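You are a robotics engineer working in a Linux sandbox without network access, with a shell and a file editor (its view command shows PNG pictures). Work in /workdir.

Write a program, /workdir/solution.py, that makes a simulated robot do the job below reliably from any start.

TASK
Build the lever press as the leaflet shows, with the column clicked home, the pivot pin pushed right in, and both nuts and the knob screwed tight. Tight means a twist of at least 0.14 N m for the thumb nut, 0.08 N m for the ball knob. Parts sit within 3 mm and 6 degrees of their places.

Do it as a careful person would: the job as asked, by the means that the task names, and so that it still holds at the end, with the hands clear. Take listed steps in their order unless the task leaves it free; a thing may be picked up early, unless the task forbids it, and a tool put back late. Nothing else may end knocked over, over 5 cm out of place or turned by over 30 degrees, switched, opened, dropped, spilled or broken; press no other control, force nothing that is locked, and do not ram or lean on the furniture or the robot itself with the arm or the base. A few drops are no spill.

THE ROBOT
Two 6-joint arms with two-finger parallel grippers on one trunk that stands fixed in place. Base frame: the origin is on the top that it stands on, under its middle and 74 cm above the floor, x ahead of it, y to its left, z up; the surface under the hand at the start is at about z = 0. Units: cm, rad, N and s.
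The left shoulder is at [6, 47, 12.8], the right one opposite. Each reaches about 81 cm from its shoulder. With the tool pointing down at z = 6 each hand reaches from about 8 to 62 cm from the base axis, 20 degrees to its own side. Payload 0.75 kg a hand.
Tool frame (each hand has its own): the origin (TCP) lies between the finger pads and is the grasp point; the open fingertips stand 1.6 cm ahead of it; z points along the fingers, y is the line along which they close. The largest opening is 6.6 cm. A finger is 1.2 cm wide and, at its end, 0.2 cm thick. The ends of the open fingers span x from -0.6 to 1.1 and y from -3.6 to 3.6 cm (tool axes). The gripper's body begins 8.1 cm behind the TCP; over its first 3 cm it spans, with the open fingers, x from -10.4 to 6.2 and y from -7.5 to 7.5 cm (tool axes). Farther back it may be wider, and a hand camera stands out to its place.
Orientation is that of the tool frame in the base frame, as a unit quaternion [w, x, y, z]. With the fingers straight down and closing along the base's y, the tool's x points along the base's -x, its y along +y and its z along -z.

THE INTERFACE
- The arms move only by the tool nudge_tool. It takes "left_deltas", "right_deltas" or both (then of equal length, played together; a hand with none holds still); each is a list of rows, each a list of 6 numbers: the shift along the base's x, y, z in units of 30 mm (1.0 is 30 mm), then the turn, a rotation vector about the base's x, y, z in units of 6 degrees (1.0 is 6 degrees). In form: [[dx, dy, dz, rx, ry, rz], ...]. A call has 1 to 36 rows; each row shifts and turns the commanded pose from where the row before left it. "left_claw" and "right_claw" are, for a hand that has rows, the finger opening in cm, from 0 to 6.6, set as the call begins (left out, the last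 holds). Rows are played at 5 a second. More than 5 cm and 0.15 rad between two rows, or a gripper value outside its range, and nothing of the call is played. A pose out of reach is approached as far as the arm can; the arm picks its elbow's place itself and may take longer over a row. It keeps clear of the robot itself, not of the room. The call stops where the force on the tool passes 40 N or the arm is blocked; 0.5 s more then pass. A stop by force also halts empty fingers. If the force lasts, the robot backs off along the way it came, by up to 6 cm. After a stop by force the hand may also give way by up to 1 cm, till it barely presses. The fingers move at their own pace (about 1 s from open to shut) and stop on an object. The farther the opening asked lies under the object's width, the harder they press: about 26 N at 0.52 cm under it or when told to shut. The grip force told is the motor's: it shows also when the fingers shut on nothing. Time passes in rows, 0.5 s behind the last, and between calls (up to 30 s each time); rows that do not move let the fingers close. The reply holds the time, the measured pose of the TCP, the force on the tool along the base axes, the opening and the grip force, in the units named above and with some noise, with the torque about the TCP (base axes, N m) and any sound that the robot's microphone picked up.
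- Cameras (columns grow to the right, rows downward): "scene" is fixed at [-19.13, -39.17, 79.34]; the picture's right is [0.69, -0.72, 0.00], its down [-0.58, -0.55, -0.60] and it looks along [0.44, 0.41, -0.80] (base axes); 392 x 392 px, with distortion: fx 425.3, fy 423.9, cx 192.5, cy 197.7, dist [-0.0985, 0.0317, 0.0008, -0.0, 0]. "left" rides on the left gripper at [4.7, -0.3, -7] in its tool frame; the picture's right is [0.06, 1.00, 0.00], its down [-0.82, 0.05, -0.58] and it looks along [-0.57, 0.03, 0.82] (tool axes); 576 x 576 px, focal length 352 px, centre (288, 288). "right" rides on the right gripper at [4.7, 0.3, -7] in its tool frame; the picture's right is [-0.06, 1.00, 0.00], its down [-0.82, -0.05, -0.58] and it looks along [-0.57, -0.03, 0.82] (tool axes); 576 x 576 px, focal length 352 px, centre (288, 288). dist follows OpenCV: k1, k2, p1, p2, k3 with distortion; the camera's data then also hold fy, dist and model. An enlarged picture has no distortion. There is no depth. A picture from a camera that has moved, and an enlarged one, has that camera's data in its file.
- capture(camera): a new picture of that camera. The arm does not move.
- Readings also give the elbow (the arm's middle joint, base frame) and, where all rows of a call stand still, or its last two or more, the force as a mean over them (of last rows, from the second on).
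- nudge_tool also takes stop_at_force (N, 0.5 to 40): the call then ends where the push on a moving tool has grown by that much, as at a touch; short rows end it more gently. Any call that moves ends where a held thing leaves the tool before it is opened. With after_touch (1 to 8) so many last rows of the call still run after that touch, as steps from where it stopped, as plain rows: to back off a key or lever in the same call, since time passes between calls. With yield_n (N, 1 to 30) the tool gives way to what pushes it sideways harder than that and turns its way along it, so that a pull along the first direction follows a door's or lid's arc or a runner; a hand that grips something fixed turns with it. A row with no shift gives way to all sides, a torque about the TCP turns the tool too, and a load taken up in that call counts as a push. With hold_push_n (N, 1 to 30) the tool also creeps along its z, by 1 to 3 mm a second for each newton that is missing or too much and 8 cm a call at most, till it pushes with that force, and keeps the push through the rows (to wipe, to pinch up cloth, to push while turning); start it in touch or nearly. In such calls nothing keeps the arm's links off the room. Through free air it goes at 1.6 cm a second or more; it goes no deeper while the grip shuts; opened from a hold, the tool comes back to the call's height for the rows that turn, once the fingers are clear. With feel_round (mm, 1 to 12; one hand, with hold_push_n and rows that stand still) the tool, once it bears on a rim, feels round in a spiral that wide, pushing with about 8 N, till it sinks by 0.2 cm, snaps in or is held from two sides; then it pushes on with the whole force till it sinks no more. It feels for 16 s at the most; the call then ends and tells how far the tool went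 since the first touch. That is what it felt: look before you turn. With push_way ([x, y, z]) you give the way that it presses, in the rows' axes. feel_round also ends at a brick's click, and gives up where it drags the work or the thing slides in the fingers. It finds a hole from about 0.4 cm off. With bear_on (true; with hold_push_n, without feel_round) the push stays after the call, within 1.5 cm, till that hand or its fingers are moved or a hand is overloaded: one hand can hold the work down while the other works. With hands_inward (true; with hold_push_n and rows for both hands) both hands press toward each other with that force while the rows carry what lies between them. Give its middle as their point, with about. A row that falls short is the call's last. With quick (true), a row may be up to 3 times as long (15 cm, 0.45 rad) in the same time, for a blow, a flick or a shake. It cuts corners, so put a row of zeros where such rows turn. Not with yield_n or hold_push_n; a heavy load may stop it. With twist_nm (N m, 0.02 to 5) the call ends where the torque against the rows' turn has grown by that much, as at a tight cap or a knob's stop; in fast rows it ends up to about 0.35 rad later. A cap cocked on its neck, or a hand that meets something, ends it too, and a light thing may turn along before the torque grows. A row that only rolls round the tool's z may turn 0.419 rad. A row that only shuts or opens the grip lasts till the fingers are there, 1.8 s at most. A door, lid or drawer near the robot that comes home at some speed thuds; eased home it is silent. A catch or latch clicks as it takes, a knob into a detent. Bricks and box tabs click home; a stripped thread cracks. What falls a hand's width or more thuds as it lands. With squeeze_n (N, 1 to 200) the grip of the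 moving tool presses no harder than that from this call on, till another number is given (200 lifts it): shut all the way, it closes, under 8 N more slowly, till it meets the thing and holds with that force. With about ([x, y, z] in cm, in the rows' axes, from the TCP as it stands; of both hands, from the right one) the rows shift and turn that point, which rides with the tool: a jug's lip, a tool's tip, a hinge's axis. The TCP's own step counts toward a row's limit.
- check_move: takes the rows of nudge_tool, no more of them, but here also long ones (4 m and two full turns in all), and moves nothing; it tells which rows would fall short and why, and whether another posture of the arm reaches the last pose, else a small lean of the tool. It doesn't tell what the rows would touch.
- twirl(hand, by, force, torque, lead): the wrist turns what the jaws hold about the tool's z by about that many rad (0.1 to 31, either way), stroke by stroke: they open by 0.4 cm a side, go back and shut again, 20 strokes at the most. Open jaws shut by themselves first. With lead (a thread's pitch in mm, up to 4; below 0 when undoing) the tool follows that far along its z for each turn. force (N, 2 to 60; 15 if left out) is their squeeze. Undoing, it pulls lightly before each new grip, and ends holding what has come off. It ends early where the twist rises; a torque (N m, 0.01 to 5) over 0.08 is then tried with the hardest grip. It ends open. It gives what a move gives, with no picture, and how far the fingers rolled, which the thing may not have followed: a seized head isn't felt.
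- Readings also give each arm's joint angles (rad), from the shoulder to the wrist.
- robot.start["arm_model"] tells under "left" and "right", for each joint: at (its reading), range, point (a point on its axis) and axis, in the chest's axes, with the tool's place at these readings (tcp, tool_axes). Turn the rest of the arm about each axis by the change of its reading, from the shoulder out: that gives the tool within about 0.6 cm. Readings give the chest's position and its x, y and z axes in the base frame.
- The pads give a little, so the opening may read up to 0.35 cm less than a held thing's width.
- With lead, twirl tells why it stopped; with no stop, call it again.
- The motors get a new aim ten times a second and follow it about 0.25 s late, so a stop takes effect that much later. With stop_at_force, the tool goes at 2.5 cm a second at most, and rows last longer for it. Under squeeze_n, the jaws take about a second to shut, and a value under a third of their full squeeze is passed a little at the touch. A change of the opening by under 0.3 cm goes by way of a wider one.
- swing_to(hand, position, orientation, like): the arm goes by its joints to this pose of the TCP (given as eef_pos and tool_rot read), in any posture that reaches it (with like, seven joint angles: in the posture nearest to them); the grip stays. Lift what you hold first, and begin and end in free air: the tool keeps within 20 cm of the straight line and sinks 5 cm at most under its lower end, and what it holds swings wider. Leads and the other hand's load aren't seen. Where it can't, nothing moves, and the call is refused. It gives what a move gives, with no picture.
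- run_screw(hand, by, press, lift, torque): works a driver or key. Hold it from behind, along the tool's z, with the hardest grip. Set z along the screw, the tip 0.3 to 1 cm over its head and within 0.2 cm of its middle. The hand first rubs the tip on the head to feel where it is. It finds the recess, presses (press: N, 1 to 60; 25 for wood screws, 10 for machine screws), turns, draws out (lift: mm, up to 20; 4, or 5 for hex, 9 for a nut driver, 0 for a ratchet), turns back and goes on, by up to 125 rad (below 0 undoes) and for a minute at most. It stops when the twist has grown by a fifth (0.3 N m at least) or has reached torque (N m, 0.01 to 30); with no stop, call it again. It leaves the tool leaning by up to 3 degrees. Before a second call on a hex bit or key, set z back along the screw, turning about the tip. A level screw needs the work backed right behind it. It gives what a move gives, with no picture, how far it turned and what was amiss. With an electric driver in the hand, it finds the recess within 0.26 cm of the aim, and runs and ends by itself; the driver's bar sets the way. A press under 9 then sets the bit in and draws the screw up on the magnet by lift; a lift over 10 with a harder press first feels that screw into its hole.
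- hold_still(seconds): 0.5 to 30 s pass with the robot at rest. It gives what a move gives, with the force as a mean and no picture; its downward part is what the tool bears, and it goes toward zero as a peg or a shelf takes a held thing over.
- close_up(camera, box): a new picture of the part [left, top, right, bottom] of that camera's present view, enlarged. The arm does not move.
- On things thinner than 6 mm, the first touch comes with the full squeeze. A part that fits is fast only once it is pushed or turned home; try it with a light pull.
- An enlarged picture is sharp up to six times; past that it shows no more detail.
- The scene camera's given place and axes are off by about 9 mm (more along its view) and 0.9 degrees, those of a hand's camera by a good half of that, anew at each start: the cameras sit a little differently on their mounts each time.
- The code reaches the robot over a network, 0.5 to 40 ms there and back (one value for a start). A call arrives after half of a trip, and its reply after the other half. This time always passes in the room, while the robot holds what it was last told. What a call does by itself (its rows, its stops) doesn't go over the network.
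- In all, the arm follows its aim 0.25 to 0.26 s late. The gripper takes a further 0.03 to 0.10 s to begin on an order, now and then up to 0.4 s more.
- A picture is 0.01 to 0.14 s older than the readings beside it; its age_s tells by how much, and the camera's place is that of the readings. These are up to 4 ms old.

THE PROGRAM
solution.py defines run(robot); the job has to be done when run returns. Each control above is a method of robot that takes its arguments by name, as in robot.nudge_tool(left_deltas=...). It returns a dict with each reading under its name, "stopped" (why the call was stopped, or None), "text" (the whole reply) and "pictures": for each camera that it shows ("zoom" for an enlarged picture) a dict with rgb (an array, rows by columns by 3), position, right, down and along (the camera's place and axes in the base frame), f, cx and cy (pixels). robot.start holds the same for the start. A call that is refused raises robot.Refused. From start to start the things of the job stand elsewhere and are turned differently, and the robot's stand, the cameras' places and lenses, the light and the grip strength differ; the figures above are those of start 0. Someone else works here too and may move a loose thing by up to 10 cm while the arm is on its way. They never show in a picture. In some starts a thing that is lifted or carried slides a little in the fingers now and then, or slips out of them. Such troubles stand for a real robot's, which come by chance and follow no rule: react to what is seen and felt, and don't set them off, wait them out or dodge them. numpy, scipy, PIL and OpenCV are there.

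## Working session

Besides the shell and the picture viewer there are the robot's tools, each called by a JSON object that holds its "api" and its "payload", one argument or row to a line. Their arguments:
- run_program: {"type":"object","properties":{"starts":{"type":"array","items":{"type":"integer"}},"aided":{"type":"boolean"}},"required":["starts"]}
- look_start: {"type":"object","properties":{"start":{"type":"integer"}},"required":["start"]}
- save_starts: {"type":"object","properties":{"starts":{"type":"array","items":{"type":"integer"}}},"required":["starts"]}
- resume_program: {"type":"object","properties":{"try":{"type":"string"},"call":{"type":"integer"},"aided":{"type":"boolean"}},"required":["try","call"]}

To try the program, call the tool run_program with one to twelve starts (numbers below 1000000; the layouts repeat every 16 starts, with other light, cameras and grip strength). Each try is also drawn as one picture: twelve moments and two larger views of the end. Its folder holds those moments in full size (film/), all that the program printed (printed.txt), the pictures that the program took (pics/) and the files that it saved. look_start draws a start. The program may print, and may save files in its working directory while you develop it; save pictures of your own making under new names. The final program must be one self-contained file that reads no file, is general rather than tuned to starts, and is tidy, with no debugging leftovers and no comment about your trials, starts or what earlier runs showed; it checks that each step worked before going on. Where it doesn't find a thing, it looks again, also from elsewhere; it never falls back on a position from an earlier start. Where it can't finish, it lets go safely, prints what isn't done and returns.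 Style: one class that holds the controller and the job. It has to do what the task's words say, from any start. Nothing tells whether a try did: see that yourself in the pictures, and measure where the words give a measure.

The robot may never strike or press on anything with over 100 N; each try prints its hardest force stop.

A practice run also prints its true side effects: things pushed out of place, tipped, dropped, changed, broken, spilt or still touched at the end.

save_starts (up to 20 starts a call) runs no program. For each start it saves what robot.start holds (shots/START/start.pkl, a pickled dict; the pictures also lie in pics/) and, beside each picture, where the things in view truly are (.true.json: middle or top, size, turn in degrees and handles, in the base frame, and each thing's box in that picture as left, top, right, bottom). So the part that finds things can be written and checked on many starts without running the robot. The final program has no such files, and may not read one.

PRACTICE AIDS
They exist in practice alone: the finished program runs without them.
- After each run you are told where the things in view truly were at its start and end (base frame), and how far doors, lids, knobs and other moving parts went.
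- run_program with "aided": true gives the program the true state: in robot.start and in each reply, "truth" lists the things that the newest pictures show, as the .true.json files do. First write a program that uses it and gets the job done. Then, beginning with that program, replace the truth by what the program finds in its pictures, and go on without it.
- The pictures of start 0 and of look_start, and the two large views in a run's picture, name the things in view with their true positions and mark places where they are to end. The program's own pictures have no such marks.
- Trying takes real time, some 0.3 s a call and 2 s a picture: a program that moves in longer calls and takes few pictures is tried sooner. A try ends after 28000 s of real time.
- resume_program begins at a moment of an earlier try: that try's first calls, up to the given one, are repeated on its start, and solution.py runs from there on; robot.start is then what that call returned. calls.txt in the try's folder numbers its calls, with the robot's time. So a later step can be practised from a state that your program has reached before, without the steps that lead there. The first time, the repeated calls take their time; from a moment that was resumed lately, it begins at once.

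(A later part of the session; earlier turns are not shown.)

```bash
cd /workdir && cat src/e_control.py src/f_sight.py
```

```text
# ---------------------------------------------------------------- the controller and the job

PARK = (30, 19, 27, -5)
SURVEY = [(62, 37, 25), (68, 38, 24, -5, -95), (64, 38, 24, 10, 95), (86, 29, 27, 0, -20), (125, 19, 27, -5),
          (95, 19, 27, -5), (65, 19, 27, -5), (42, 35, 26, 5, 15), (14, 36, 26, 5, -15), (0, 19, 27, -5), PARK]


class Setback(Exception):
    """A step did not work out and may be tried again."""


class PressBuilder:
    def __init__(self, robot):
        self.robot = robot
        start = robot.start
        self.arms = [Bag(name=name, side=side, shoulder=np.add(start["arm_model"][name]["point"][1], start["chest position"]),
                         errors=np.zeros(17), sense=np.zeros(6), bias=np.zeros(6), drag=np.zeros(6), load=None, claw=6.6)
                     for name, side in (("left", -1), ("right", 1))]
        self.read(start)
        for arm in self.arms:
            arm.goal, arm.aim = arm.joints, forward(arm, arm.joints)
            picture = start["pictures"][arm.name]
            axes = rot(rotvec(np.column_stack([picture[key] for key in ("right", "down", "along")])))
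            arm.mount = inv(arm.aim) @ frame(picture["position"], axes)
            arm.lens = lens_of(picture)
        self.things = [Bag(name=name, kind=entry, shape=SHAPES[name], pose=None, down=-Z, host=None, seat=seat)
                       for name, entry in KINDS.items() for seat in entry.places or [None]]
        self.body = [(POST, frame())] + [(FOOT, frame(arm.shoulder * [1, 1, 0])) for arm in self.arms]
        self.named = {thing.name: thing for thing in self.things}

    # ------------------------------------------------------------ moving the joints

    def read(self, reply):
        """Takes in the readings; the TCP's place refines the coarser joint angles."""
        self.reply = reply
        for arm in self.arms:
            coarse = np.delete(reply[f"{arm.name}_joint angles"], 2)
            tool = forward(arm, coarse)
            lever = tool[:3, :3] @ jacobian(arm, coarse)[:3]
            miss = reply[f"{arm.name}_eef_pos"] - tool[:3, 3]
            arm.joints = coarse + lever.T @ np.linalg.solve(lever @ lever.T + 300 * np.eye(3), miss)
            arm.opening = reply[f"{arm.name}_width"]
            arm.tool = tool_at(arm, arm.joints)

    def play(self, arm, orders, **options):
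        """Sends the motors' aims as rows."""
        rows = []
        for order in orders:
            aim, pieces = forward(arm, order), 2
            while pieces > 1:
                row = row_between(arm.aim, aim)
                rolling = max(norm(row[:3]), norm(np.cross(row[3:], aim[:3, 2]))) < 0.03
                pieces = int(max(norm(row[:3]), norm(row[3:])) / (3.9 if rolling else 1.4)) + 1
                row = (row / pieces).round(2)
                rows.append(row.tolist())
                arm.aim = frame(arm.aim[:3, 3] + 3 * row[:3], rot(row[3:] * 6 * DEG) @ arm.aim[:3, :3])
        for first in range(0, len(rows), 36):
            self.read(self.robot.nudge_tool(**{f"{arm.name}_deltas": rows[first:first + 36],
                                               f"{arm.name}_claw": float(arm.claw)}, **options))
            if self.reply["stopped"]:
                arm.goal, arm.aim = arm.joints, forward(arm, arm.joints)
                raise Setback(f"the {arm.name} arm was stopped: {self.reply['stopped']}")

    def ease(self, arm, joints):
        """Goes the last bit by the joints, which lands more exactly than rows do and sets the motors' aim anew."""
        sense = np.clip((joints - arm.goal) / 0.004, -1, 1)
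        aim = forward(arm, joints + servo_lead(joints, sense) + arm.bias + arm.drag * sense)
        quaternion = np.roll(Rotation.from_matrix(aim[:3, :3]).as_quat(), 1)
        try:
            self.read(self.robot.swing_to(hand=arm.name, position=aim[:3, 3].tolist(), orientation=quaternion.tolist(),
                                          like=np.insert(joints, 2, 0).tolist()))
            arm.goal, arm.sense, arm.aim = joints, sense, aim
        except self.robot.Refused as why:
            self.note("refused", why)
            self.drive(arm, joint_line(arm.goal, joints, 0.2), free=False)

    def allowed(self, arm, path):
        """Whether the robot would let the arm follow these joint angles."""
        poses = [arm.aim] + [forward(arm, joints) for joints in path[::-(len(path) // 30 + 1)][::-1]]
        try:
            reply = self.robot.check_move(**{f"{arm.name}_deltas": [row_between(*two).tolist() for two in zip(poses, poses[1:])]})
        except self.robot.Refused:
            return False
        return "fall short" not in reply["text"]

    def drive(self, arm, path, free=True, force=(0, 0, 0), **options):
        """Follows joint angles, leading each motor by its sag and friction; in free air it learns these."""
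        orders, stroke = [], np.ptp([arm.goal, *path], axis=0)
        for joints, push in zip(path, np.broadcast_to(force, (len(path), 3))):
            arm.goal, arm.sense = joints, np.clip(arm.sense + (joints - arm.goal) / 0.004, -1, 1)
            press = push @ arm.tool[:3, :3] @ jacobian(arm, joints)[:3] / STIFFNESS
            orders.append(joints + servo_lead(joints, arm.sense) + arm.bias + arm.drag * arm.sense + press)
        self.play(arm, orders + orders[-1:], **options)
        if free:
            miss = np.clip(arm.goal - arm.joints, -0.03, 0.03) * (stroke > 0.009)
            arm.bias = arm.bias + 0.5 * miss
            arm.drag = np.clip(arm.drag + 0.2 * miss * arm.sense, -0.004, 0.008)

    def settle(self, arm, goal, point=PAD, within=(0.06, 0.15), back=Z, tries=8):
        """Brings a point of the tool within (sideways, upright) cm of its goal. The joints stick, so each try
        draws back and comes in afresh from the same side, with what the last one taught."""
        start, end = joints_for(arm, frame(0.9 * back) @ goal), joints_for(arm, goal)
        away = start - np.where(end - start > -0.002, 0.016, -0.016) * [1, 0.5, 1, 1, 1, 1]
        for count in range(tries):
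            miss, twist = carry(goal, point) - carry(arm.tool, point), rotvec(inv(goal) @ arm.tool)
            if max(norm(miss[:2]) / within[0], abs(miss[2]) / within[1], norm(twist) / 0.013) < 1 + 0.15 * count:
                return
            self.drive(arm, [start, away], free=False)
            self.ease(arm, end)
            arm.bias = arm.bias + (0.4 if count else 0.7) * np.clip(end - arm.joints, -0.015, 0.015)

    def glide(self, arm, goal, stride=0.8, **options):
        """Moves the tool in a straight line."""
        self.drive(arm, straight_line(arm, tool_at(arm, arm.goal), goal, stride), **options)

    def wiggle(self, arm, goal, way, push, sway=3.0, roll=0.02):
        """Pushes toward a pose with about that force (N), swaying and rolling a little so that nothing sticks."""
        joints, angles = joints_for(arm, goal), np.arange(16) * PI / 3
        size = np.minimum(np.minimum(angles + 1, angles[::-1]) / 3, 1)
        circle = np.column_stack([np.cos(angles), np.sin(angles), 0 * angles]) * size[:, None] @ rot(swing(Z, way + 1e-6)).T
        arm.goal, arm.sense = joints, np.zeros(6)
        self.drive(arm, joints + np.outer(roll * size * np.sin(1.5 * angles), np.eye(6)[5]), free=False, force=sway * circle + push * way)

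    def spin(self, arm, tool, roll):
        """Rolls the wrist to that angle, clockwise from behind, with the tool at that place. Gives the twist
        (N m) that the wrist then bears, from its torque and from how far it trails."""
        joints, start, end = joints_for(arm, tool), arm.goal[5], arm.side * roll
        path = [np.append(joints[:5], angle) for angle in np.linspace(start, end, int(abs(end - start) / 0.35) + 2)]
        arm.goal, arm.sense = path[0], np.zeros(6)
        self.drive(arm, path, free=False)
        torque = -np.dot(self.reply[f"{arm.name}_ft_torque"], arm.tool[:3, 2]) - 0.06
        return (torque + 14 * arm.side * (end - arm.joints[5])) / 2

    def set_claw(self, arm, opening, rows=4):
        arm.claw = min(opening, 6.6)
        self.read(self.robot.nudge_tool(**{f"{arm.name}_deltas": [[0] * 6] * rows, f"{arm.name}_claw": float(arm.claw)}))

    def travel(self, arm, goal):
        """Goes to a tool pose by the shortest of several ways, over or round things, that keeps clear of them."""
        other, end = self.arms[arm is self.arms[0]], joints_for(arm, goal)
        obstacles = self.scenery() + [(TABLE, frame())] + arm_bodies(other, other.joints)
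        need = np.minimum(*(gaps(arm_bodies(arm, joints), obstacles, 3.0) for joints in (arm.joints, end))) - 0.3
        paths = []
        for height, reach in [(h, r) for r in (70, 36, 24) for h in (0, 10, 15, 20, 25, 29, 33)]:
            stops = [arm.goal, *(drawn_in(arm, tool, height, r) for tool, r in
                                 ((arm.tool, 70), (arm.tool, reach), (goal, reach), (goal, 70))), end]
            paths.append([joints for a, b in zip(stops, stops[1:]) for joints in joint_line(a, b)])
        best = Bag(room=-1.5, path=None)
        for path in sorted(paths, key=len):
            room = 0.0
            for joints in path:
                left = gaps(arm_bodies(arm, joints), obstacles, 3.0)
                room = min(room, np.where(left < np.minimum(need, 0.8), -9, left - need).min())
                if room <= best.room:
                    break
            if room > best.room and self.allowed(arm, path):
                best = Bag(room=room, path=path)
                if room == 0:
                    break
        if best.path is None:
            raise Setback(f"the {arm.name} arm has no clear way")
        self.drive(arm, best.path)

    def park(self, arm):
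        goal = polar_pose(arm, *PARK)
        if norm(arm.tool[:3, 3] - goal[:3, 3]) > 5:
            self.travel(arm, goal)

    # ------------------------------------------------------------ seeing

    def look(self, arm):
        view = prepare(self.robot.capture(camera=arm.name)["pictures"][arm.name])
        view.arm, view.joints, view.opening, view.eye = arm, arm.joints, arm.opening, arm.tool @ arm.mount
        view.doubt, view.slack, view.fits = np.diag((2.5 * SLACK) ** 2), np.zeros(6), []
        return view

    def scenery(self, *without):
        """Shapes and poses of all that stands on the table."""
        things = [(t.shape, t.pose) for t in self.things if t.pose is not None and t not in without]
        return things + self.body

    def screens(self, view, *without):
        """What may hide a thing, in the camera's frame."""
        back, arm = inv(view.eye), view.arm
        bodies = finger_bodies(inv(arm.mount), view.opening - 0.15) + [(s, back @ pose) for s, pose in self.scenery(*without)]
        if arm.load and arm.load not in without:
            bodies.append((arm.load.shape, inv(arm.mount) @ arm.hold))
        return bodies

    def find_mount(self, arm, views):
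        """Places the camera on the hand by the outline of the open fingers, and takes the table's colour."""
        pair = make_shape([carry(pose, finger.solids[0]) for finger, pose in finger_bodies(frame(), 6.6)])
        pair.edges = pair.edges[pair.edges[:, 2] > -3.5] * (np.arange(18) != 15)
        given, lever = inv(arm.mount), adjoint(arm.mount)
        spread = lever * MOUNT_SPREAD ** 2 @ lever.T
        fit = max((snap(view, pair, start, spread, reach=0.4, anchor=given) for view in views[:4]
                   for start in slide(view, pair, [given], 1.0, count=2)), key=lambda f: f.score)
        arm.mount = arm.seen_mount = inv(fit.pose)
        arm.mount_weight = 0.3 * lever.T @ fit.information @ lever + np.diag(MOUNT_SPREAD ** -2)
        arm.table = np.median(np.vstack([view.channels[self.bare(view)][::50] for view in views]), 0)

    def bare(self, view, *without):
        """The pixels that look at the table and at nothing known on it."""
        back = inv(view.eye)
        known = cv2.dilate(silhouettes(view, self.screens(view, *without)), np.ones((11, 11)))
        return (silhouettes(view, [(WORKTOP, back)]) > 0) & (known == 0)

    def calibrate(self, views):
        """Adjusts the arms' errors, the camera mounts and the places of the things to all that the views show."""
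        marks = [t for t in self.things if t.pose is not None]
        first = 46 + 3 * len(marks)
        size = first + 6 * len(views)
        for last in (False, False, False, True):
            weight = np.diag(np.concatenate([*[ARM_SPREAD ** -2, np.zeros(6)] * 2, np.full(first - 46, 0.01),
                                             *[SLACK ** -2] * len(views)]))
            for k, arm in enumerate(self.arms):
                weight[23 * k + 17:23 * k + 23, 23 * k + 17:23 * k + 23] = arm.mount_weight
            pull = -weight @ np.concatenate([*(np.append(a.errors, twist_of(inv(a.seen_mount) @ a.mount)) for a in self.arms),
                                             np.zeros(first - 46), *(view.slack for view in views)])
            levers = np.zeros((len(views), 6, size))
            for k, view in enumerate(views):
                own = 23 * self.arms.index(view.arm)
                view.eye = tool_at(view.arm, view.joints) @ view.arm.mount @ step(view.slack)
                levers[k, :, own:own + 23] = eye_jacobian(view.arm, view.joints)
                levers[k, :, first + 6 * k:first + 6 * k + 6] = np.eye(6)
                for thing, fit in view.fits:
                    expected, column = inv(view.eye) @ thing.pose, 46 + 3 * marks.index(thing)
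                    miss = twist_of(inv(expected) @ fit.pose)
                    lever = -adjoint(inv(expected)) @ levers[k]
                    lever[:, column:column + 3] = np.eye(6)[:, [0, 1, 5]]
                    trust = tempered(fit)
                    trust = trust / (1 + (miss @ trust @ miss / 16) * fit.checked)
                    fit.checked = True
                    weight += lever.T @ trust @ lever
                    pull += lever.T @ trust @ miss
            if last:
                break
            change = np.linalg.solve(weight, pull)
            for arm, part in zip(self.arms, change[:46].reshape(2, 23)):
                arm.errors, arm.mount = arm.errors + part[:17], arm.mount @ step(part[17:])
                arm.tool = tool_at(arm, arm.joints)
            for thing, (x, y, yaw) in zip(marks, change[46:first].reshape(-1, 3)):
                thing.pose = thing.pose @ frame((x, y, 0), rot(Z * yaw))
            for view, part in zip(views, change[first:].reshape(-1, 6)):
                view.slack = view.slack + part
        covariance = np.linalg.inv(weight)
        for view, lever in zip(views, levers):
            view.doubt = lever @ covariance @ lever.T

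    def rate(self, view, thing, fit, screens):
        """Weighs a fit's score by how much of the thing has the right colour."""
        points = carry(fit.pose, thing.shape.core)
        pixels = project(view, points)
        shown = ((pixels > 0) & (pixels < view.size - 1)).all(1) & ~screened(points, screens)
        if shown.any():
            share = coloured(sample(blurred(view, 0.8), pixels[None, shown]) - view.arm.table, thing.kind.colour).mean()
            fit.score *= min(1.0, 0.3 + share)
        return fit

    def match(self, view, thing, pose, wander=0.1):
        """Fits a thing where it is expected to stand, give or take `wander` cm."""
        shape, seen, screens = thing.shape, inv(view.eye) @ pose, self.screens(view, thing)
        lever = adjoint(inv(seen))
        spread = lever @ view.doubt @ lever.T + level_spread(pose, wander, wander / shape.radius + 0.02)
        sigma = np.sqrt(np.linalg.eigvalsh(spread[:3, :3])[-1])
        starts = [seen] * int(sigma < 0.3) + slide(view, shape, [seen], 0.2 + 2.2 * sigma, screens, 1 + (sigma > 0.8))
        fits = [self.rate(view, thing, snap(view, shape, start, spread, screens, anchor=seen), screens) for start in starts or [seen]]
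        return max(fits, key=lambda fit: fit.score - 0.01 * (norm((fit.pose - seen)[:3, 3]) / sigma) ** 2)

    def showing(self, view, thing, pose):
        """How well a view shows a thing at that pose: the share of it that is seen, and more when it is near."""
        points = carry(inv(view.eye) @ pose, thing.shape.core)
        pixels = project(view, points)
        shown = (points[:, 2] > 5) & ((pixels > 5) & (pixels < view.size - 6)).all(1)
        if shown.any():
            shown &= ~screened(points, self.screens(view, thing))
        least = 0.6 if thing.shape.radius < 4 else 0.4 if thing.shape.radius < 10 else 0.2
        return (shown.mean() > least) * shown.mean() * view.f / max(points[:, 2].mean(), 5)

    def seeds(self, thing, views):
        """Places where a patch of the thing's colour and size shows, with their views, the likeliest first."""
        found, sides = [], thing.shape.high - thing.shape.low
        for view in views:
            for pixel, area in zip(*blobs(view, view.arm.table, thing.kind.colour, self.bare(view, thing))):
                way = view.eye[:3, :3] @ rays(view, pixel)
                distance = (sides[2] / 2 - view.eye[2, 3]) / min(way[2], -0.01)
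                size = np.log(area * (distance / view.f) ** 2 / (0.4 * sides @ np.roll(sides, 1)))
                if -1.8 < size < 1.4 and distance < 60:
                    found.append((abs(size) + distance / 30, view, view.eye[:3, 3] + way * distance))
        return [entry[1:] for entry in sorted(found, key=lambda entry: entry[0])]

    def guess(self, view, thing, place, downs):
        """The best fit of a thing that lies near that place, turned any way."""
        shape, back, screens = thing.shape, inv(view.eye), self.screens(view, thing)
        fits = []
        for down in downs:
            turns = thing.kind.turns if abs(down[2]) > 0.99 else 1
            yaws = np.arange(0, 2 * PI / turns, min(0.3, 0.9 / shape.radius)) if turns else [0]
            poses = [back @ resting(shape, down, yaw, place) for yaw in yaws]
            height = carry(view.eye @ poses[0], shape.middle)[2]
            for start in slide(view, shape, poses, 0.6 + 0.4 * shape.radius, screens):
                start = along_ray(view.eye @ start, shape.middle, view.eye[:3, 3], height)
                lever = adjoint(inv(back @ start))
                spread = lever @ view.doubt @ lever.T + level_spread(start, 1.0, 0.15)
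                fit = self.rate(view, thing, snap(view, shape, back @ start, spread, screens, 0.4), screens)
                fit.down = down
                fits.append(fit)
        return max(fits, key=lambda f: f.score, default=None)

    def discover(self, thing, views, downs=(-Z,), least=0.42):
        """Seeks a thing in the views; a find must hold up in all those that should show it."""
        best, tried = Bag(score=least, pose=None), []
        for view, place in self.seeds(thing, views)[:40]:
            if sum(norm(place - other) < 1.5 for other in tried) > 1:
                continue
            tried.append(place)
            fit = self.guess(view, thing, place, downs)
            if not fit or fit.score < best.score - 0.08:
                continue
            found = grounded(thing.shape, view.eye @ fit.pose, fit.down, view.eye[:3, 3])
            wander = 0.15 + 40 * np.sqrt(view.doubt[3, 3] + view.doubt[4, 4])
            for pose in (found, half_turned(thing.shape, found))[:1 + (thing.kind.turns == 1 or abs(fit.down[2]) < 0.99)]:
                shares = [(self.showing(other, thing, pose), other) for other in views]
                fits = [(share, other, self.match(other, thing, pose, wander)) for share, other in shares if share > 0]
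                score = (sum(share * f.score for share, _, f in fits) + 0.6) / (sum(share for share, _, _ in fits) + 2)
                if score > best.score:
                    best = Bag(score=score, pose=pose, down=fit.down, fits=fits)
            if best.score > 0.62:
                break
        if best.pose is not None:
            thing.pose, thing.down, thing.score = best.pose, best.down, best.score
            for _, view, fit in best.fits:
                view.fits += [(thing, fit)] * int(fit.score > 0.45)
        return best.pose is not None

    def find_leaflet(self, views):
        """The leaflet faces the robot; it stands where its rim lies on edges and its print inside the rim."""
        leaflet = self.named["leaflet"]
        places = np.stack(np.meshgrid(np.arange(36, 72, 0.8), np.arange(-26, 26, 0.8), 0), -1).reshape(-1, 1, 3)
        edges = leaflet.shape.edges[::9]
        outward = unit(np.cross(edges[:, 3:6], [-0.88, 0, 0.47]))
        outward *= np.sign(((edges[:, :3] - leaflet.shape.middle) * outward).sum(1))[:, None]
        yaws = np.arange(-6, 7, 3) * DEG
        scores = np.zeros((len(yaws), len(places)))
        for view in views:
            hidden = cv2.dilate(silhouettes(view, self.screens(view, leaflet)), np.ones((15, 15)))[::4, ::4]
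            strength = np.pad((edge_maps(view, (0, 0), view.size // 4, 4).max(0) * (hidden == 0))[1:-1, 1:-1], 1)
            for score, yaw in zip(scores, yaws):
                for offset, weight in ((0, 1), (-2, 0.3), (1.6, -0.7), (3, -0.6)):
                    points = carry(inv(view.eye), places + (edges[:, :3] + offset * outward) @ rot(Z * yaw).T)
                    score += weight * sample(strength, project(view, points) / 4).sum(1)
        yaw, place = np.unravel_index(scores.argmax(), scores.shape)
        leaflet.pose = frame(places[place, 0], rot(Z * yaws[yaw]))

    def survey(self):
        """Looks over the whole table with both hands, finds the kit and learns the arms' errors from it."""
        views = []
        for arm in self.arms:
            self.drive(arm, joint_line(arm.goal, backward(arm, polar_pose(arm, *PARK))), free=False)
            self.ease(arm, arm.goal)
        for arm in self.arms:
            for entry in SURVEY:
                self.drive(arm, joint_line(arm.goal, backward(arm, polar_pose(arm, *entry))))
                views.append(self.look(arm))
            self.find_mount(arm, views[-len(SURVEY):])
        self.calibrate(views)
        for thing in sorted(self.things, key=lambda t: PLAINEST_FIRST.index(t.name)):
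            if thing.name == "leaflet":
                self.find_leaflet(views)
            elif thing.name in IN_HOLDER and self.named["holder"].pose is not None:
                self.attach(thing, self.named["holder"], IN_HOLDER[thing.name])
            elif self.discover(thing, views):
                self.calibrate(views)

    def attach(self, thing, host, seat):
        thing.host, thing.pose, thing.down = host, host.pose @ seat, -Z

    def root(self, thing):
        return self.root(thing.host) if thing.host else thing

    def family(self, thing):
        return [t for t in self.things if t.pose is not None and self.root(t) is self.root(thing)]

    def vantage(self, arm, thing, tool):
        """That tool pose, or one a little aside from which more of the thing shows."""
        best, obstacles, room = Bag(length=-1, tool=tool), self.scenery(), None
        across = unit(tool[:3, 1] * [1, 1, 0])
        for x, y in ((0, 0), (3, 0), (-3, 0), (0, 3), (0, -3), (2, 3), (2, -3), (-2, 3), (-2, -3)):
            moved = frame(x * np.cross(Z, across) + y * across) @ tool
            joints = joints_for(arm, moved)
            gap = gaps(arm_bodies(arm, joints), obstacles, 1.5).min()
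            room = gap if room is None else room
            if in_range(joints) and gap >= room:
                view = Bag(**vars(arm.lens), arm=arm, eye=moved @ arm.mount, opening=arm.opening)
                length = outline(view, thing.shape, inv(view.eye) @ thing.pose, self.screens(view, thing)).weight.sum()
                if length / (1 + 0.05 * np.hypot(x, y)) > best.length:
                    best = Bag(length=length / (1 + 0.05 * np.hypot(x, y)), tool=moved)
        return best.tool

    def follow(self, view, thing, seen):
        """Refines where this arm saw a thing a moment ago; None if it is no longer there."""
        fit = snap(view, thing.shape, inv(view.eye) @ seen, FOLLOW_SPREAD, self.screens(view, thing), 0.2)
        self.note(view, thing, fit, seen)
        return view.eye @ fit.pose if fit.score > 0.4 or fit.length < 5 else None

    def spot(self, view, thing):
        """Where a standing thing shows, as this arm reckons, or None. All that is joined to it is moved along."""
        fit = self.match(view, thing, thing.pose, 0.15)
        if fit.score < 0.6:
            wide = self.match(view, thing, thing.pose, 0.8)
            fit = wide if wide.score > fit.score + 0.08 else fit
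        self.note(view, thing, fit)
        if fit.score < 0.38:
            return None
        seen, middle = view.eye @ fit.pose, thing.shape.middle
        axes = rot(Z * heading(seen @ inv(thing.pose)) * (thing.kind.turns > 0 or thing.host is None))
        change = frame((carry(seen, middle) - axes @ carry(thing.pose, middle)) * [1, 1, 0], axes)
        for member in self.family(thing):
            member.pose = change @ member.pose
        return seen

    def check_hold(self, view):
        """Measures how the load lies between the fingers: as it was grasped, unless it has plainly slid."""
        arm, thing = view.arm, view.arm.load
        back, screens = inv(arm.mount), self.screens(view, thing)
        lever = adjoint(inv(arm.hold) @ frame(PAD))
        fit = snap(view, thing.shape, back @ arm.hold, lever * HOLD_SPREAD ** 2 @ lever.T, screens, 0.2, back @ arm.grasp)
        if fit.score < 0.68:
            loose = lever * (HOLD_SPREAD * [5, 1, 5, 2, 3, 2]) ** 2 @ lever.T
            pivoted = [back @ frame(PAD, rot(Y * angle)) @ frame(-PAD) @ arm.grasp for angle in np.arange(-9, 10) / 10]
            starts = slide(view, thing.shape, pivoted, 1.2, screens) + slide(view, thing.shape, pivoted[9:10], 1.2, screens, 2)
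            other = max((snap(view, thing.shape, start, loose, screens, 0.3, min(pivoted, key=lambda p: norm((p - start)[:3, :3])))
                         for start in starts), key=lambda f: f.score, default=fit)
            if other.score > fit.score + 0.07:
                fit, arm.grasp = other, arm.mount @ other.pose
                self.note("SLID", self.true(thing))
        self.note(view, thing, fit)
        arm.hold = arm.mount @ fit.pose

    def note(self, *what):
        pass
```

```bash
cd /workdir && cat src/g_plan.py src/h_steps.py dev/common.py dev/t1.py dev/tr.py dev/off.py dev/pl.py dev/lay.py dev/lg.sh dev/vs.py dev/vz.py
```

```text
    # ------------------------------------------------------------ choosing grips

    def holds(self, thing, lifting=True):
        """Ways to hold a thing, the best first; each has the thing's pose in the tool's frame."""
        found = []
        for rank, grip in enumerate(grip for grip in thing.kind.grips if grip.lifts or not lifting):
            for side in (1, -1) if thing.kind.turns == 1 else (1,):
                across = side * (X if grip.across is None else grip.across)
                for tilt in np.radians([0] if thing.name in TWISTS else [0, 8, -8, 16, -16, 30, -30, 45, -45]):
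                    forward = rot(across * tilt) @ -Z
                    tool = frame(grip.point, np.column_stack([np.cross(across, forward), across, forward]))
                    pad = PAD * [thing.name not in TWISTS, 1, 1]
                    found.append(Bag(pose=frame(pad) @ inv(tool), width=grip.width, cost=rank + 6 * abs(tilt - grip.tilt)))
        return sorted(found, key=lambda hold: hold.cost)

    def stance(self, arm, thing, hold, pose, retreat, camera=None):
        """The best of the like turns in which a thing at that pose can be held, with room to come and go."""
        options, count = [], thing.kind.turns or 24
        for k in range(count):
            turned = pose @ turn(Z * 2 * PI * k / count)
            tools = [frame(shift) @ turned @ inv(hold.pose) for shift in (0 * Z, retreat, retreat + 2 * Z)]
            joints = np.array([joints_for(arm, tool) for tool in tools])
            if in_range(joints):
                strain = np.exp(-np.minimum(joints - LOWEST, HIGHEST - joints).min(0) / 0.15).sum() + 0.03 * joints[0, 5] ** 2
                aside = 0 if camera is None else 2 * (1 - tools[0][:3, 0] @ camera)
                options.append(Bag(cost=strain + aside, pose=turned, tools=tools))
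        best, obstacles = Bag(cost=np.inf), self.scenery(thing)
        for option in sorted(options, key=lambda o: o.cost):
            if option.cost >= best.cost:
                break
            bodies = [hand_bodies(tool, min(hold.width + 1.4, 6.6)) for tool in option.tools]
            fingers = gaps([body for hand in bodies for body in hand[:2]], obstacles).min()
            palm = gaps([body for hand in bodies for body in hand[2:]], obstacles + [(TABLE, frame())]).min()
            option.cost += max(1.2 - fingers, 0) * 2 + max(2 - palm, 0) * 2
            if fingers > 0.15 and palm > 0.5 and option.cost < best.cost:
                over = drawn_in(arm, option.tools[0], 24, 70)
                way = joint_line(arm.goal, over, 5) + [joints_for(arm, frame(-0.5 * Z) @ tool) for tool in option.tools[::-1]]
                if gaps(bodies[0], self.body, 10.0).min() > 9 or self.allowed(arm, way):
                    best = option
        return best

    def grips_at(self, thing, pose, among, retreat=3 * Z, camera=None, bound=np.inf):
        """Those of the grips that also serve at this pose, each with the turn that it needs there; the best first."""
        found = []
        for grip in among:
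            if grip.cost < bound:
                stance = self.stance(grip.arm, thing, grip.hold, pose, retreat, camera)
                if grip.cost + stance.cost < bound:
                    found.append(Bag(arm=grip.arm, hold=grip.hold, cost=grip.cost + stance.cost,
                                     turns=[*grip.turns, inv(pose) @ stance.pose]))
        return sorted(found, key=lambda grip: grip.cost)

    def clearings(self, thing):
        """Free places on the table, well apart; those with room and between the arms come first."""
        obstacles, found = self.scenery(thing), []
        disc = make_shape([lathe(0, 0, *((z, norm((thing.shape.high - thing.shape.middle)[:2])) for z in (0.5, 8)), sides=12)], spacing=0.6)
        places = [np.array([x, y, 0.0]) for x in range(8, 42, 3) for y in range(-30, 31, 3)]
        rooms = [gaps([(disc, frame(place))], obstacles).min() for place in places]
        costs = [max(norm(place - arm.shoulder) for arm in self.arms) - 3 * room for place, room in zip(places, rooms)]
        for k in np.argsort(costs):
            if rooms[k] > 0.8 and all(norm(places[k] - other) > 5 for other in found):
                found.append(places[k])
        return found

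    def plan(self, thing):
        """The best grip for taking a thing to its place or, where that serves better, first to a free spot."""
        host, entry = self.named[thing.kind.host], thing.kind
        axes = host.pose[:3, :3]
        place = dict(pose=host.pose @ thing.seat, retreat=-axes @ entry.way * (entry.depth + 0.3),
                     camera=None if entry.camera is None else axes @ entry.camera)
        grips = [Bag(arm=arm, hold=hold, cost=hold.cost, turns=[]) for hold in self.holds(thing) for arm in self.arms]
        takes, gives = self.grips_at(thing, thing.pose, grips), self.grips_at(thing, among=grips, **place)
        best = (self.grips_at(thing, among=takes, **place) or [Bag(cost=np.inf)])[0]
        best.stop = None
        for count, spot in enumerate(self.clearings(thing)[:14] if takes and gives else []):
            extra = 2 + 0.5 * count
            for yaw in np.arange(0, 2 * PI / entry.turns, PI / 6) if entry.turns else [0]:
                stop = resting(thing.shape, -Z, yaw, spot)
                for second in self.grips_at(thing, stop, gives[:5], bound=best.cost - extra - takes[0].cost)[:1]:
                    for first in self.grips_at(thing, stop, takes[:5], bound=best.cost - extra - second.cost)[:1]:
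                        best = first
                        best.cost, best.stop = first.cost + second.cost + extra, stop
        if best.cost == np.inf:
            raise Setback(f"there is no grip that takes the {thing.name} to its place")
        best.take, best.give = best.turns
        return best

    # ------------------------------------------------------------ taking and giving

    def take(self, thing, plan):
        arm, hold = plan.arm, plan.hold
        reach = plan.take @ inv(hold.pose)
        self.park(self.arms[arm is self.arms[0]])
        self.set_claw(arm, hold.width + 1.6, 2)
        self.travel(arm, self.vantage(arm, thing, frame(5 * Z) @ thing.pose @ reach))
        seen = self.spot(self.look(arm), thing)
        if seen is not None:
            self.glide(arm, frame(4 * Z) @ seen @ reach)
            self.glide(arm, frame(2 * Z) @ seen @ reach, 0.5)
            seen = self.follow(self.look(arm), thing, seen)
        if seen is not None:
            self.settle(arm, frame(2 * Z) @ seen @ reach, within=(0.1, 0.15))
            self.glide(arm, seen @ reach, 0.4, free=False)
            seen = self.follow(self.look(arm), thing, seen)
        if seen is None:
            raise Setback(f"the {thing.name} is not where it was")
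        self.set_claw(arm, 0)
        self.note("took", (arm.tool - seen @ reach)[:3, 3], arm.opening)
        if abs(arm.opening - hold.width + 0.1) > 0.35:
            raise Setback(f"the fingers missed the {thing.name}")
        miss = twist_of(frame(-PAD) @ inv(arm.tool) @ seen @ reach @ frame(PAD))
        arm.hold = arm.grasp = frame(PAD) @ step(miss * [1, 0, 1, 0, 1, 0]) @ frame(-PAD) @ hold.pose
        arm.load, thing.pose, thing.host = thing, None, None
        self.glide(arm, frame(4.5 * Z) @ arm.tool)
        self.check_hold(self.look(arm))

    def enter(self, thing, plan):
        """Lines the load up with its place and starts it in. Gives the load's pose once it is home."""
        arm, host, depth = plan.arm, self.named[thing.kind.host], thing.kind.depth
        out, tip = -host.pose[:3, :3] @ thing.kind.way, np.maximum(thing.kind.way, 0) * depth

        def over(seen, gap):
            return frame(out * (depth + gap)) @ seen @ thing.seat @ plan.give @ inv(arm.hold)

        for _ in range(5):
            self.travel(arm, self.vantage(arm, host, over(host.pose, 2)))
            view = self.look(arm)
            self.check_hold(view)
            seen = self.spot(view, host)
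            if seen is None:
                raise Setback(f"the {host.name} is not where it was")
            self.glide(arm, over(seen, 1.8))
            self.glide(arm, over(seen, 0.5), 0.4)
            view = self.look(arm)
            self.check_hold(view)
            seen = self.follow(view, host, seen)
            if seen is None:
                continue
            home = seen @ thing.seat @ plan.give
            self.settle(arm, over(seen, 0.35), carry(arm.hold, tip), (0.045, 0.15), out)
            self.note("settled", carry(arm.tool @ arm.hold, tip) - carry(home, tip), self.true(thing))
            started = over(seen, -0.7)
            self.glide(arm, started, 0.25, free=False)
            for sway in (2.5, 4):
                self.note("entered", carry(arm.tool @ arm.hold, tip) - carry(home, tip), self.true(thing))
                if (arm.tool - started)[:3, 3] @ out > 0.4:
                    self.wiggle(arm, started, -out, 4, sway)
            self.check_hold(self.look(arm))
            self.note("entered", carry(arm.tool @ arm.hold, tip) - carry(home, tip), self.true(thing))
            if (carry(arm.tool @ arm.hold, tip) - carry(home, tip)) @ out < depth - 0.27:
                return home
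            arm.goal = arm.joints
            self.glide(arm, frame(1.5 * out) @ arm.tool, 0.4, free=False)
        raise Setback(f"the {thing.name} would not go in")

    def let_go(self, arm):
        thing, arm.load = arm.load, None
        thing.pose, thing.down = arm.tool @ arm.hold, -Z
        arm.goal, arm.sense = arm.joints, np.zeros(6)
        self.drive(arm, [arm.joints], free=False)
        self.set_claw(arm, arm.opening + 1.4)
        self.glide(arm, frame(4.5 * Z) @ arm.tool, 0.6)

    def put_down(self, arm, pose):
        thing = arm.load
        self.travel(arm, frame(3 * Z) @ pose @ inv(arm.hold))
        self.check_hold(self.look(arm))
        self.glide(arm, frame(1.2 * Z) @ pose @ inv(arm.hold), 0.5)
        self.glide(arm, frame(-0.3 * Z) @ pose @ inv(arm.hold), 0.3, free=False)
        self.let_go(arm)
        thing.pose = pose
        self.spot(self.look(arm), thing)

    def screw(self, arm, thing, home):
        """Runs the load down its thread in long strokes, then feels its way on until it is well tight."""
        width, need, tool = arm.opening, TWISTS[thing.name], frame(0.3 * Z) @ home
        turned, twist, firm = 0.0, 0.0, 0
        while firm < 2:
            if turned > 70:
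                raise Setback(f"the {thing.name} does not take on its thread")
            if arm.side * arm.goal[5] > 2.79:
                tool = home
                self.set_claw(arm, width + 1.0, 2)
                self.spin(arm, tool, -2.8)
                arm.bias[:5] += 0.4 * np.clip(arm.goal - arm.joints, -0.01, 0.01)[:5]
                self.set_claw(arm, 0, 2)
            roll = arm.side * arm.goal[5]
            stride = min(max(31 - turned, 0.06 if twist > need else 0.2), 2.8 - roll)
            twist, turned = self.spin(arm, tool, roll + stride), turned + stride
            firm = (firm + 1) * (twist > 1.75 * need)
            if twist > 0.7 * need or stride > 1:
                self.note("@", round(turned, 2), round(twist, 2), (arm.tool - home)[:3, 3], arm.opening, self.true(thing))

    def seat(self, arm, thing, home):
        """Lets the load go home a stretch at a time, wiggling it on where it sticks. Gives how far it stays out."""
        way, pushes = self.named[thing.kind.host].pose[:3, :3] @ thing.kind.way, [5, 8, 11]
        left = (home - arm.tool)[:3, 3] @ way
        while left > 0.12 and pushes:
            aim = left - 1.7 if left > 1.8 else -0.3
            self.glide(arm, frame(-aim * way) @ home, 0.4, free=False)
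            left = (home - arm.tool)[:3, 3] @ way
            self.note("left", (arm.tool - home)[:3, 3], self.true(thing))
            if left > max(aim + 0.45, 0.12):
                self.wiggle(arm, frame(-max(left - 0.4, 0) * way) @ home, way, pushes.pop(0))
                left = (home - arm.tool)[:3, 3] @ way
                self.note("wiggled", (arm.tool - home)[:3, 3], self.true(thing))
            elif aim < 0:
                break
        return left

    def fit(self, thing):
        while True:
            plan = self.plan(thing)
            self.note("=====", thing.name, plan.arm.name, round(plan.cost, 1), round(plan.hold.cost, 1), plan.stop is not None and plan.stop[:2, 3])
            self.take(thing, plan)
            if plan.stop is None:
                break
            self.put_down(plan.arm, plan.stop @ plan.give)
        self.now = plan
        self.save("took_" + thing.name)
        home = self.enter(thing, plan) @ inv(plan.arm.hold)
        if thing.name in TWISTS:
            self.screw(plan.arm, thing, home)
        else:
            self.seat(plan.arm, thing, home)
        self.let_go(plan.arm)
        self.attach(thing, self.named[thing.kind.host], thing.seat)
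        self.spot(self.look(plan.arm), thing)
        self.note("placed", self.true(thing))
        self.save(thing.name)
import pickle,time,traceback,sys
np.set_printoptions(precision=2,suppress=True,linewidth=200)
LOG=open('log.txt','w')
def log(*a): print(*a,file=LOG,flush=True)
class Spy:
    def __init__(s,r): s.r=r;s.start=r.start;s.Refused=r.Refused;s.n=0;s.truth={}
    def __getattr__(s,name):
        def call(**k):
            r=getattr(s.r,name)(**k);s.n+=1
            for t in r.get('truth') or []:
                if t['name'] in NAMES: s.truth[NAMES[t['name']]]=[u for u in r['truth'] if u['name']==t['name']]
            extra=[l for l in r.get('text','').split('\n') if l.strip() and not l.startswith(('left','right','t:','chest','truth'))]
            if name not in('capture','close_up','check_move'):
                h=k.get('hand') or ('left' if 'left_deltas' in k else 'right')
                log(f'   #{s.n} {name} {h[0]} t={r["t"]:.0f}',{a:(len(b) if 'deltas' in a else b) for a,b in k.items() if a not in('hand','position','orientation','like') and 'claw' not in a},np.array(r[h+'_eef_pos']),'F',np.array(r[h+'_wrist_force']),'w',r[h+'_width'],round(r[h+'_gripper_force']),*(['Tz',r[h+'_ft_torque'][2]] if 'twist_nm' in k else []),' | '.join(extra).replace('; the commanded pose is now the measured one',''))
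            return r
        return call
def pack(o,memo):
    if id(o) in memo: return memo[id(o)]
    if isinstance(o,Bag):
        for n in KINDS:
            if o is KINDS[n]: return ('@kind',n)
            if o is SHAPES[n]: return ('@shape',n)
        d=memo[id(o)]={'@bag':1};d.update({k:pack(v,memo) for k,v in vars(o).items()});return d
    if isinstance(o,list): return [pack(v,memo) for v in o]
    if isinstance(o,dict): return {k:pack(v,memo) for k,v in o.items()}
    return o
def unpack(o,memo):
    if id(o) in memo: return memo[id(o)]
    if isinstance(o,tuple) and len(o)==2 and isinstance(o[0],str) and o[0] in('@kind','@shape'): return (KINDS if o[0]=='@kind' else SHAPES)[o[1]]
    if isinstance(o,dict) and '@bag' in o:
        b=memo[id(o)]=Bag();vars(b).update({k:unpack(v,memo) for k,v in o.items() if k!='@bag'});return b
    if isinstance(o,list): return [unpack(v,memo) for v in o]
    if isinstance(o,dict): return {k:unpack(v,memo) for k,v in o.items()}
    return o
class Dev(PressBuilder):
    def __init__(s,r,run=None,tag=None):
        import glob
        if run is None: super().__init__(Spy(r))
        else:
            super().__init__(Bag(start=pickle.load(open('/workdir/shots/0/start.pkl','rb'))));s.robot=Spy(r);d=glob.glob(f'/workdir/runs/{run}*')[0];s.restore(f'{d}/ck_{tag}.pkl')
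            s.robot.n=int([l for l in open(d+'/log.txt') if l.startswith(f'CHECKPOINT {tag} ')][-1].split()[-1])
    def note(s,view,thing=None,fit=None,*rest):
        if isinstance(view,str): return log('  ',view,*[x for x in(thing,fit,*rest) if x is not None])
        a=view.arm;held=a.load is thing
        ref=inv(a.mount)@a.hold if held else inv(view.eye)@rest[0] if rest else inv(view.eye)@thing.pose if thing.pose is not None else fit.pose
        d=twist_of(inv(ref)@fit.pose)
        log(f'  fit#{s.robot.n}',thing.name,'held' if held else '','%.2f len %.0f'%(fit.score,fit.length),d[:3],d[3:]/DEG)
        view.im=draw(view,thing.shape,fit.pose,s.screens(view,thing),getattr(view,'im',None),1,(0,255,255) if held else (255,0,255))
        view.n=getattr(view,'n',s.robot.n);im=view.im.copy();cv2.putText(im,str(view.n),(5,25),0,.8,(255,0,0),2)
        cv2.imwrite(f'v{view.n:04d}.jpg',im[...,::-1])
    def save(s,tag):
        pickle.dump(pack({k:v for k,v in vars(s).items() if k not in('robot','reply','body')},{}),open(f'ck_{tag}.pkl','wb'));log('CHECKPOINT',tag,s.robot.n)
    def restore(s,path):
        lens=[a.lens for a in s.arms];seats=[t.seat for t in s.things];vars(s).update(unpack(pickle.load(open(path,'rb')),{}))
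        for t,q in zip(s.things,seats): t.seat=q
        for a,l in zip(s.arms,lens): a.lens=l
    def tell(s,*names):
        for n in names:
            for t in s.robot.truth.get(n,[]): log('  TRUTH',n,*[v for k,v in t.items() if k not in('name','size')])
    def true(s,t):
        """truth of a thing relative to the true base: centre offset from its place, yaw, tilt"""
        L=s.robot.truth.get(t.name);B=s.robot.truth.get('base')
        if not L or not B: return ''
        B=B[0];G=frame([*B['centre'][:2],0],rot(Z*B['yaw']*DEG));P=frame();u=t
        while u.kind.host: P=u.seat@P;u=s.named[u.kind.host]
        want=carry(P,t.shape.middle);k=min(L,key=lambda k:norm(carry(inv(G),k['centre'])-want))
        return f"TRUE {carry(inv(G),k['centre'])-want} yaw {wrap(k['yaw']-B['yaw'],360):.0f} tilt {k['tilt']} z {k['foot_top_z']} base {B['centre'][:2]} {B['yaw']:.0f} {B['tilt']}"
def run(robot):
    if ARGS[0]=='-': b=Dev(robot);b.survey();b.save('survey')
    else: b=Dev(robot,*ARGS[0].split(':'))
    for k in ARGS[1:]: b.fit(b.things[int(k)])
# truth helpers; exec'd into a namespace that has the src modules
NAMES={'leaflet':'leaflet','press base':'base','die plate':'plate','thumb nut':'nut','brass nest':'nest','square column':'column','press head':'head','guide bush':'bush','return spring':'spring','steel ram':'ram','finger guard':'guard','wooden holder':'holder','red lever':'lever','pivot pin':'pin','ball knob':'knob'}
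def true_pose(t):
    n=NAMES[t['name']];R=rot(Z*t['yaw']*DEG);c=np.array(t['centre'],float)
    if n=='leaflet': return frame([c[0],c[1],0],R@rot(Z*PI/2))
    if n=='pin': c[2]=.866 if c[2]<1 else c[2]
    else: c[2]=SHAPES[n].middle[2]+t['foot_top_z'][0]
    return frame(c-R@SHAPES[n].middle,R)
def all_truth(D):
    T={}
    for d in D:
        for t in d['truth']:
            if t['name'] in NAMES: T[t['name'],tuple(np.round(np.array(t['centre'][:2])/1.)) if 'nut' in t['name'] else 0]=(NAMES[t['name']],true_pose(t))
    return list(T.values())
def campose(p): return frame(p['position'],rot(rotvec(np.column_stack([p['right'],p['down'],p['along']]))))
def draw(view,shape,pose,screens=(),im=None,k=1,col=(255,0,255)):
    if im is None: im=cv2.resize((255*(view.rgb/255.)**.7).astype(np.uint8),None,fx=k,fy=k,interpolation=cv2.INTER_CUBIC)
    l=outline(view,shape,pose,screens)
    for u in project(view,carry(pose,l.points)): cv2.circle(im,tuple((((u+.5)*k-.5)*16).astype(int).tolist()),16,col,-1,cv2.LINE_AA,4)
    return im
import os,sys,glob,pickle,time
os.environ['OMP_NUM_THREADS']=os.environ['OPENBLAS_NUM_THREADS']='1'
sys.path.insert(0,'/workdir/dev')
from sheet import sheet,gam,dec
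SRC=''.join(open(f).read() for f in sorted(glob.glob('/workdir/src/*.py')))+'\n'+open('/workdir/dev/tr.py').read()
open('/workdir/tmp/all.py','w').write(SRC);exec(compile(SRC,'/workdir/tmp/all.py','exec'))
np.set_printoptions(precision=2,suppress=True,linewidth=200)
def offline(s):
    D=pickle.load(open(f'/workdir/data/sv/{s}.pkl','rb'))
    R=Bag(start=pickle.load(open(f'/workdir/shots/{s%16}/start.pkl','rb')));b=PressBuilder(R);V=[]
    for d in D:
        R.capture=lambda camera:dict(pictures={camera:dec(d['pic'])})
        b.read(d['st']);V.append(b.look(b.arms[d['h']=='right']))
    return b,V,all_truth(D)
def err(t,T,G):
    e=min((twist_of(inv(p)@G@t.pose) for n,p in T if n==t.name),key=lambda e:norm(e[:2]),default=np.full(6,np.nan))
    return norm(e[:2]),wrap(e[5],2*PI/t.kind.turns)/DEG if t.kind.turns else 0
def solved(s):
    b,V,T=offline(s);it=iter(V);b.look=lambda a:next(it);b.drive=b.ease=lambda *a,**k:None;b.survey();return b,V,T
def ck(run,tag):
    import __main__;cwd=os.getcwd();os.chdir('/workdir/tmp');exec(open('/workdir/dev/common.py').read(),vars(__main__));os.chdir(cwd)
    b=__main__.Dev(Bag(start=None,Refused=KeyError),run,tag);b.allowed=lambda *a:True;return b
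exec(open('/workdir/dev/lay.py').read())
for s in map(int,sys.argv[1:]):
    b=layout(s);b.allowed=lambda *a:True;out=[];t0=time.time()
    B=b.named['base'].pose
    for t in b.things:
        if not t.kind.host: continue
        if t.pose is None: out.append(t.name+'?')
        else:
            try: p=b.plan(t);out.append(t.name+':%s%s%.1f/%.1f'%(p.arm.name[0],'' if p.stop is None else '>',p.cost,p.hold.cost))
            except Setback: out.append(t.name+':--')
        b.attach(t,b.named[t.kind.host],t.seat)
    print(s,B[:2,3],round(heading(B)/DEG),' '.join(out),round(time.time()-t0))
exec(open('/workdir/dev/off.py').read())
import json
def layout(s):
    R=Bag(start=pickle.load(open(f'/workdir/shots/{s%16}/start.pkl','rb')));b=PressBuilder(R)
    T=all_truth([dict(truth=(lambda j:j if isinstance(j,list) else j['things'])(json.load(open(f)))) for f in glob.glob(f'/workdir/shots/{s}/pics/*.true.json')])
    for t in b.things:
        for k,(n,p) in enumerate(T):
            if n==t.name: t.pose=p;T.pop(k);break
    return b
#!/bin/bash
# lg.sh RUN [from-regex] [to-regex]
sed -n "/${2:-.}/,${3:+/}${3:-\$}${3:+/}p" /workdir/runs/$1*/log.txt | grep -v check_move | sed "s/nudge_tool //; s/{'[a-z]*_deltas': \([0-9]*\)}/\1/; s/  */ /g; s/\[ /[/g; s/ \]/]/g" | cut -c1-${W:-330}
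import sys,glob;sys.path.insert(0,'/workdir/dev')
from sheet import *
d=sorted(glob.glob(f'/workdir/runs/{sys.argv[1]}*'))[-1];lo,hi=int(sys.argv[2]),int(sys.argv[3])
F=[f for f in sorted(glob.glob(d+'/v*.jpg')) if lo<=int(f[-8:-4])<=hi]
n=int(sys.argv[4]) if len(sys.argv)>4 else min(len(F),3)
sheet([cv2.imread(f)[...,::-1] for f in F],'/workdir/tmp/a.png',n,int(sys.argv[5]) if len(sys.argv)>5 else min(576,1500//n))
# vz.py RUN n1 n2 ... : zoomed crops of overlays round the drawn points
import sys,glob;sys.path.insert(0,'/workdir/dev')
from sheet import *
d=sorted(glob.glob(f'/workdir/runs/{sys.argv[1]}*'))[-1];L=[]
for n in sys.argv[2:]:
    im=cv2.imread(f'{d}/v{int(n):04d}.jpg')[...,::-1].astype(int)
    m=((im[...,2]>200)&(abs(im[...,0]-im[...,1])>90));ys,xs=np.nonzero(m)
    c=np.array([xs.min()+xs.max(),ys.min()+ys.max()])/2;r=max(np.ptp(xs),np.ptp(ys))*.65+15
    L.append(cv2.resize(cv2.getRectSubPix(im.astype(np.uint8),(int(2*r),)*2,tuple(c)),(480,480),interpolation=cv2.INTER_CUBIC))
sheet(L,'/workdir/tmp/a.png',min(len(L),3),480)
```

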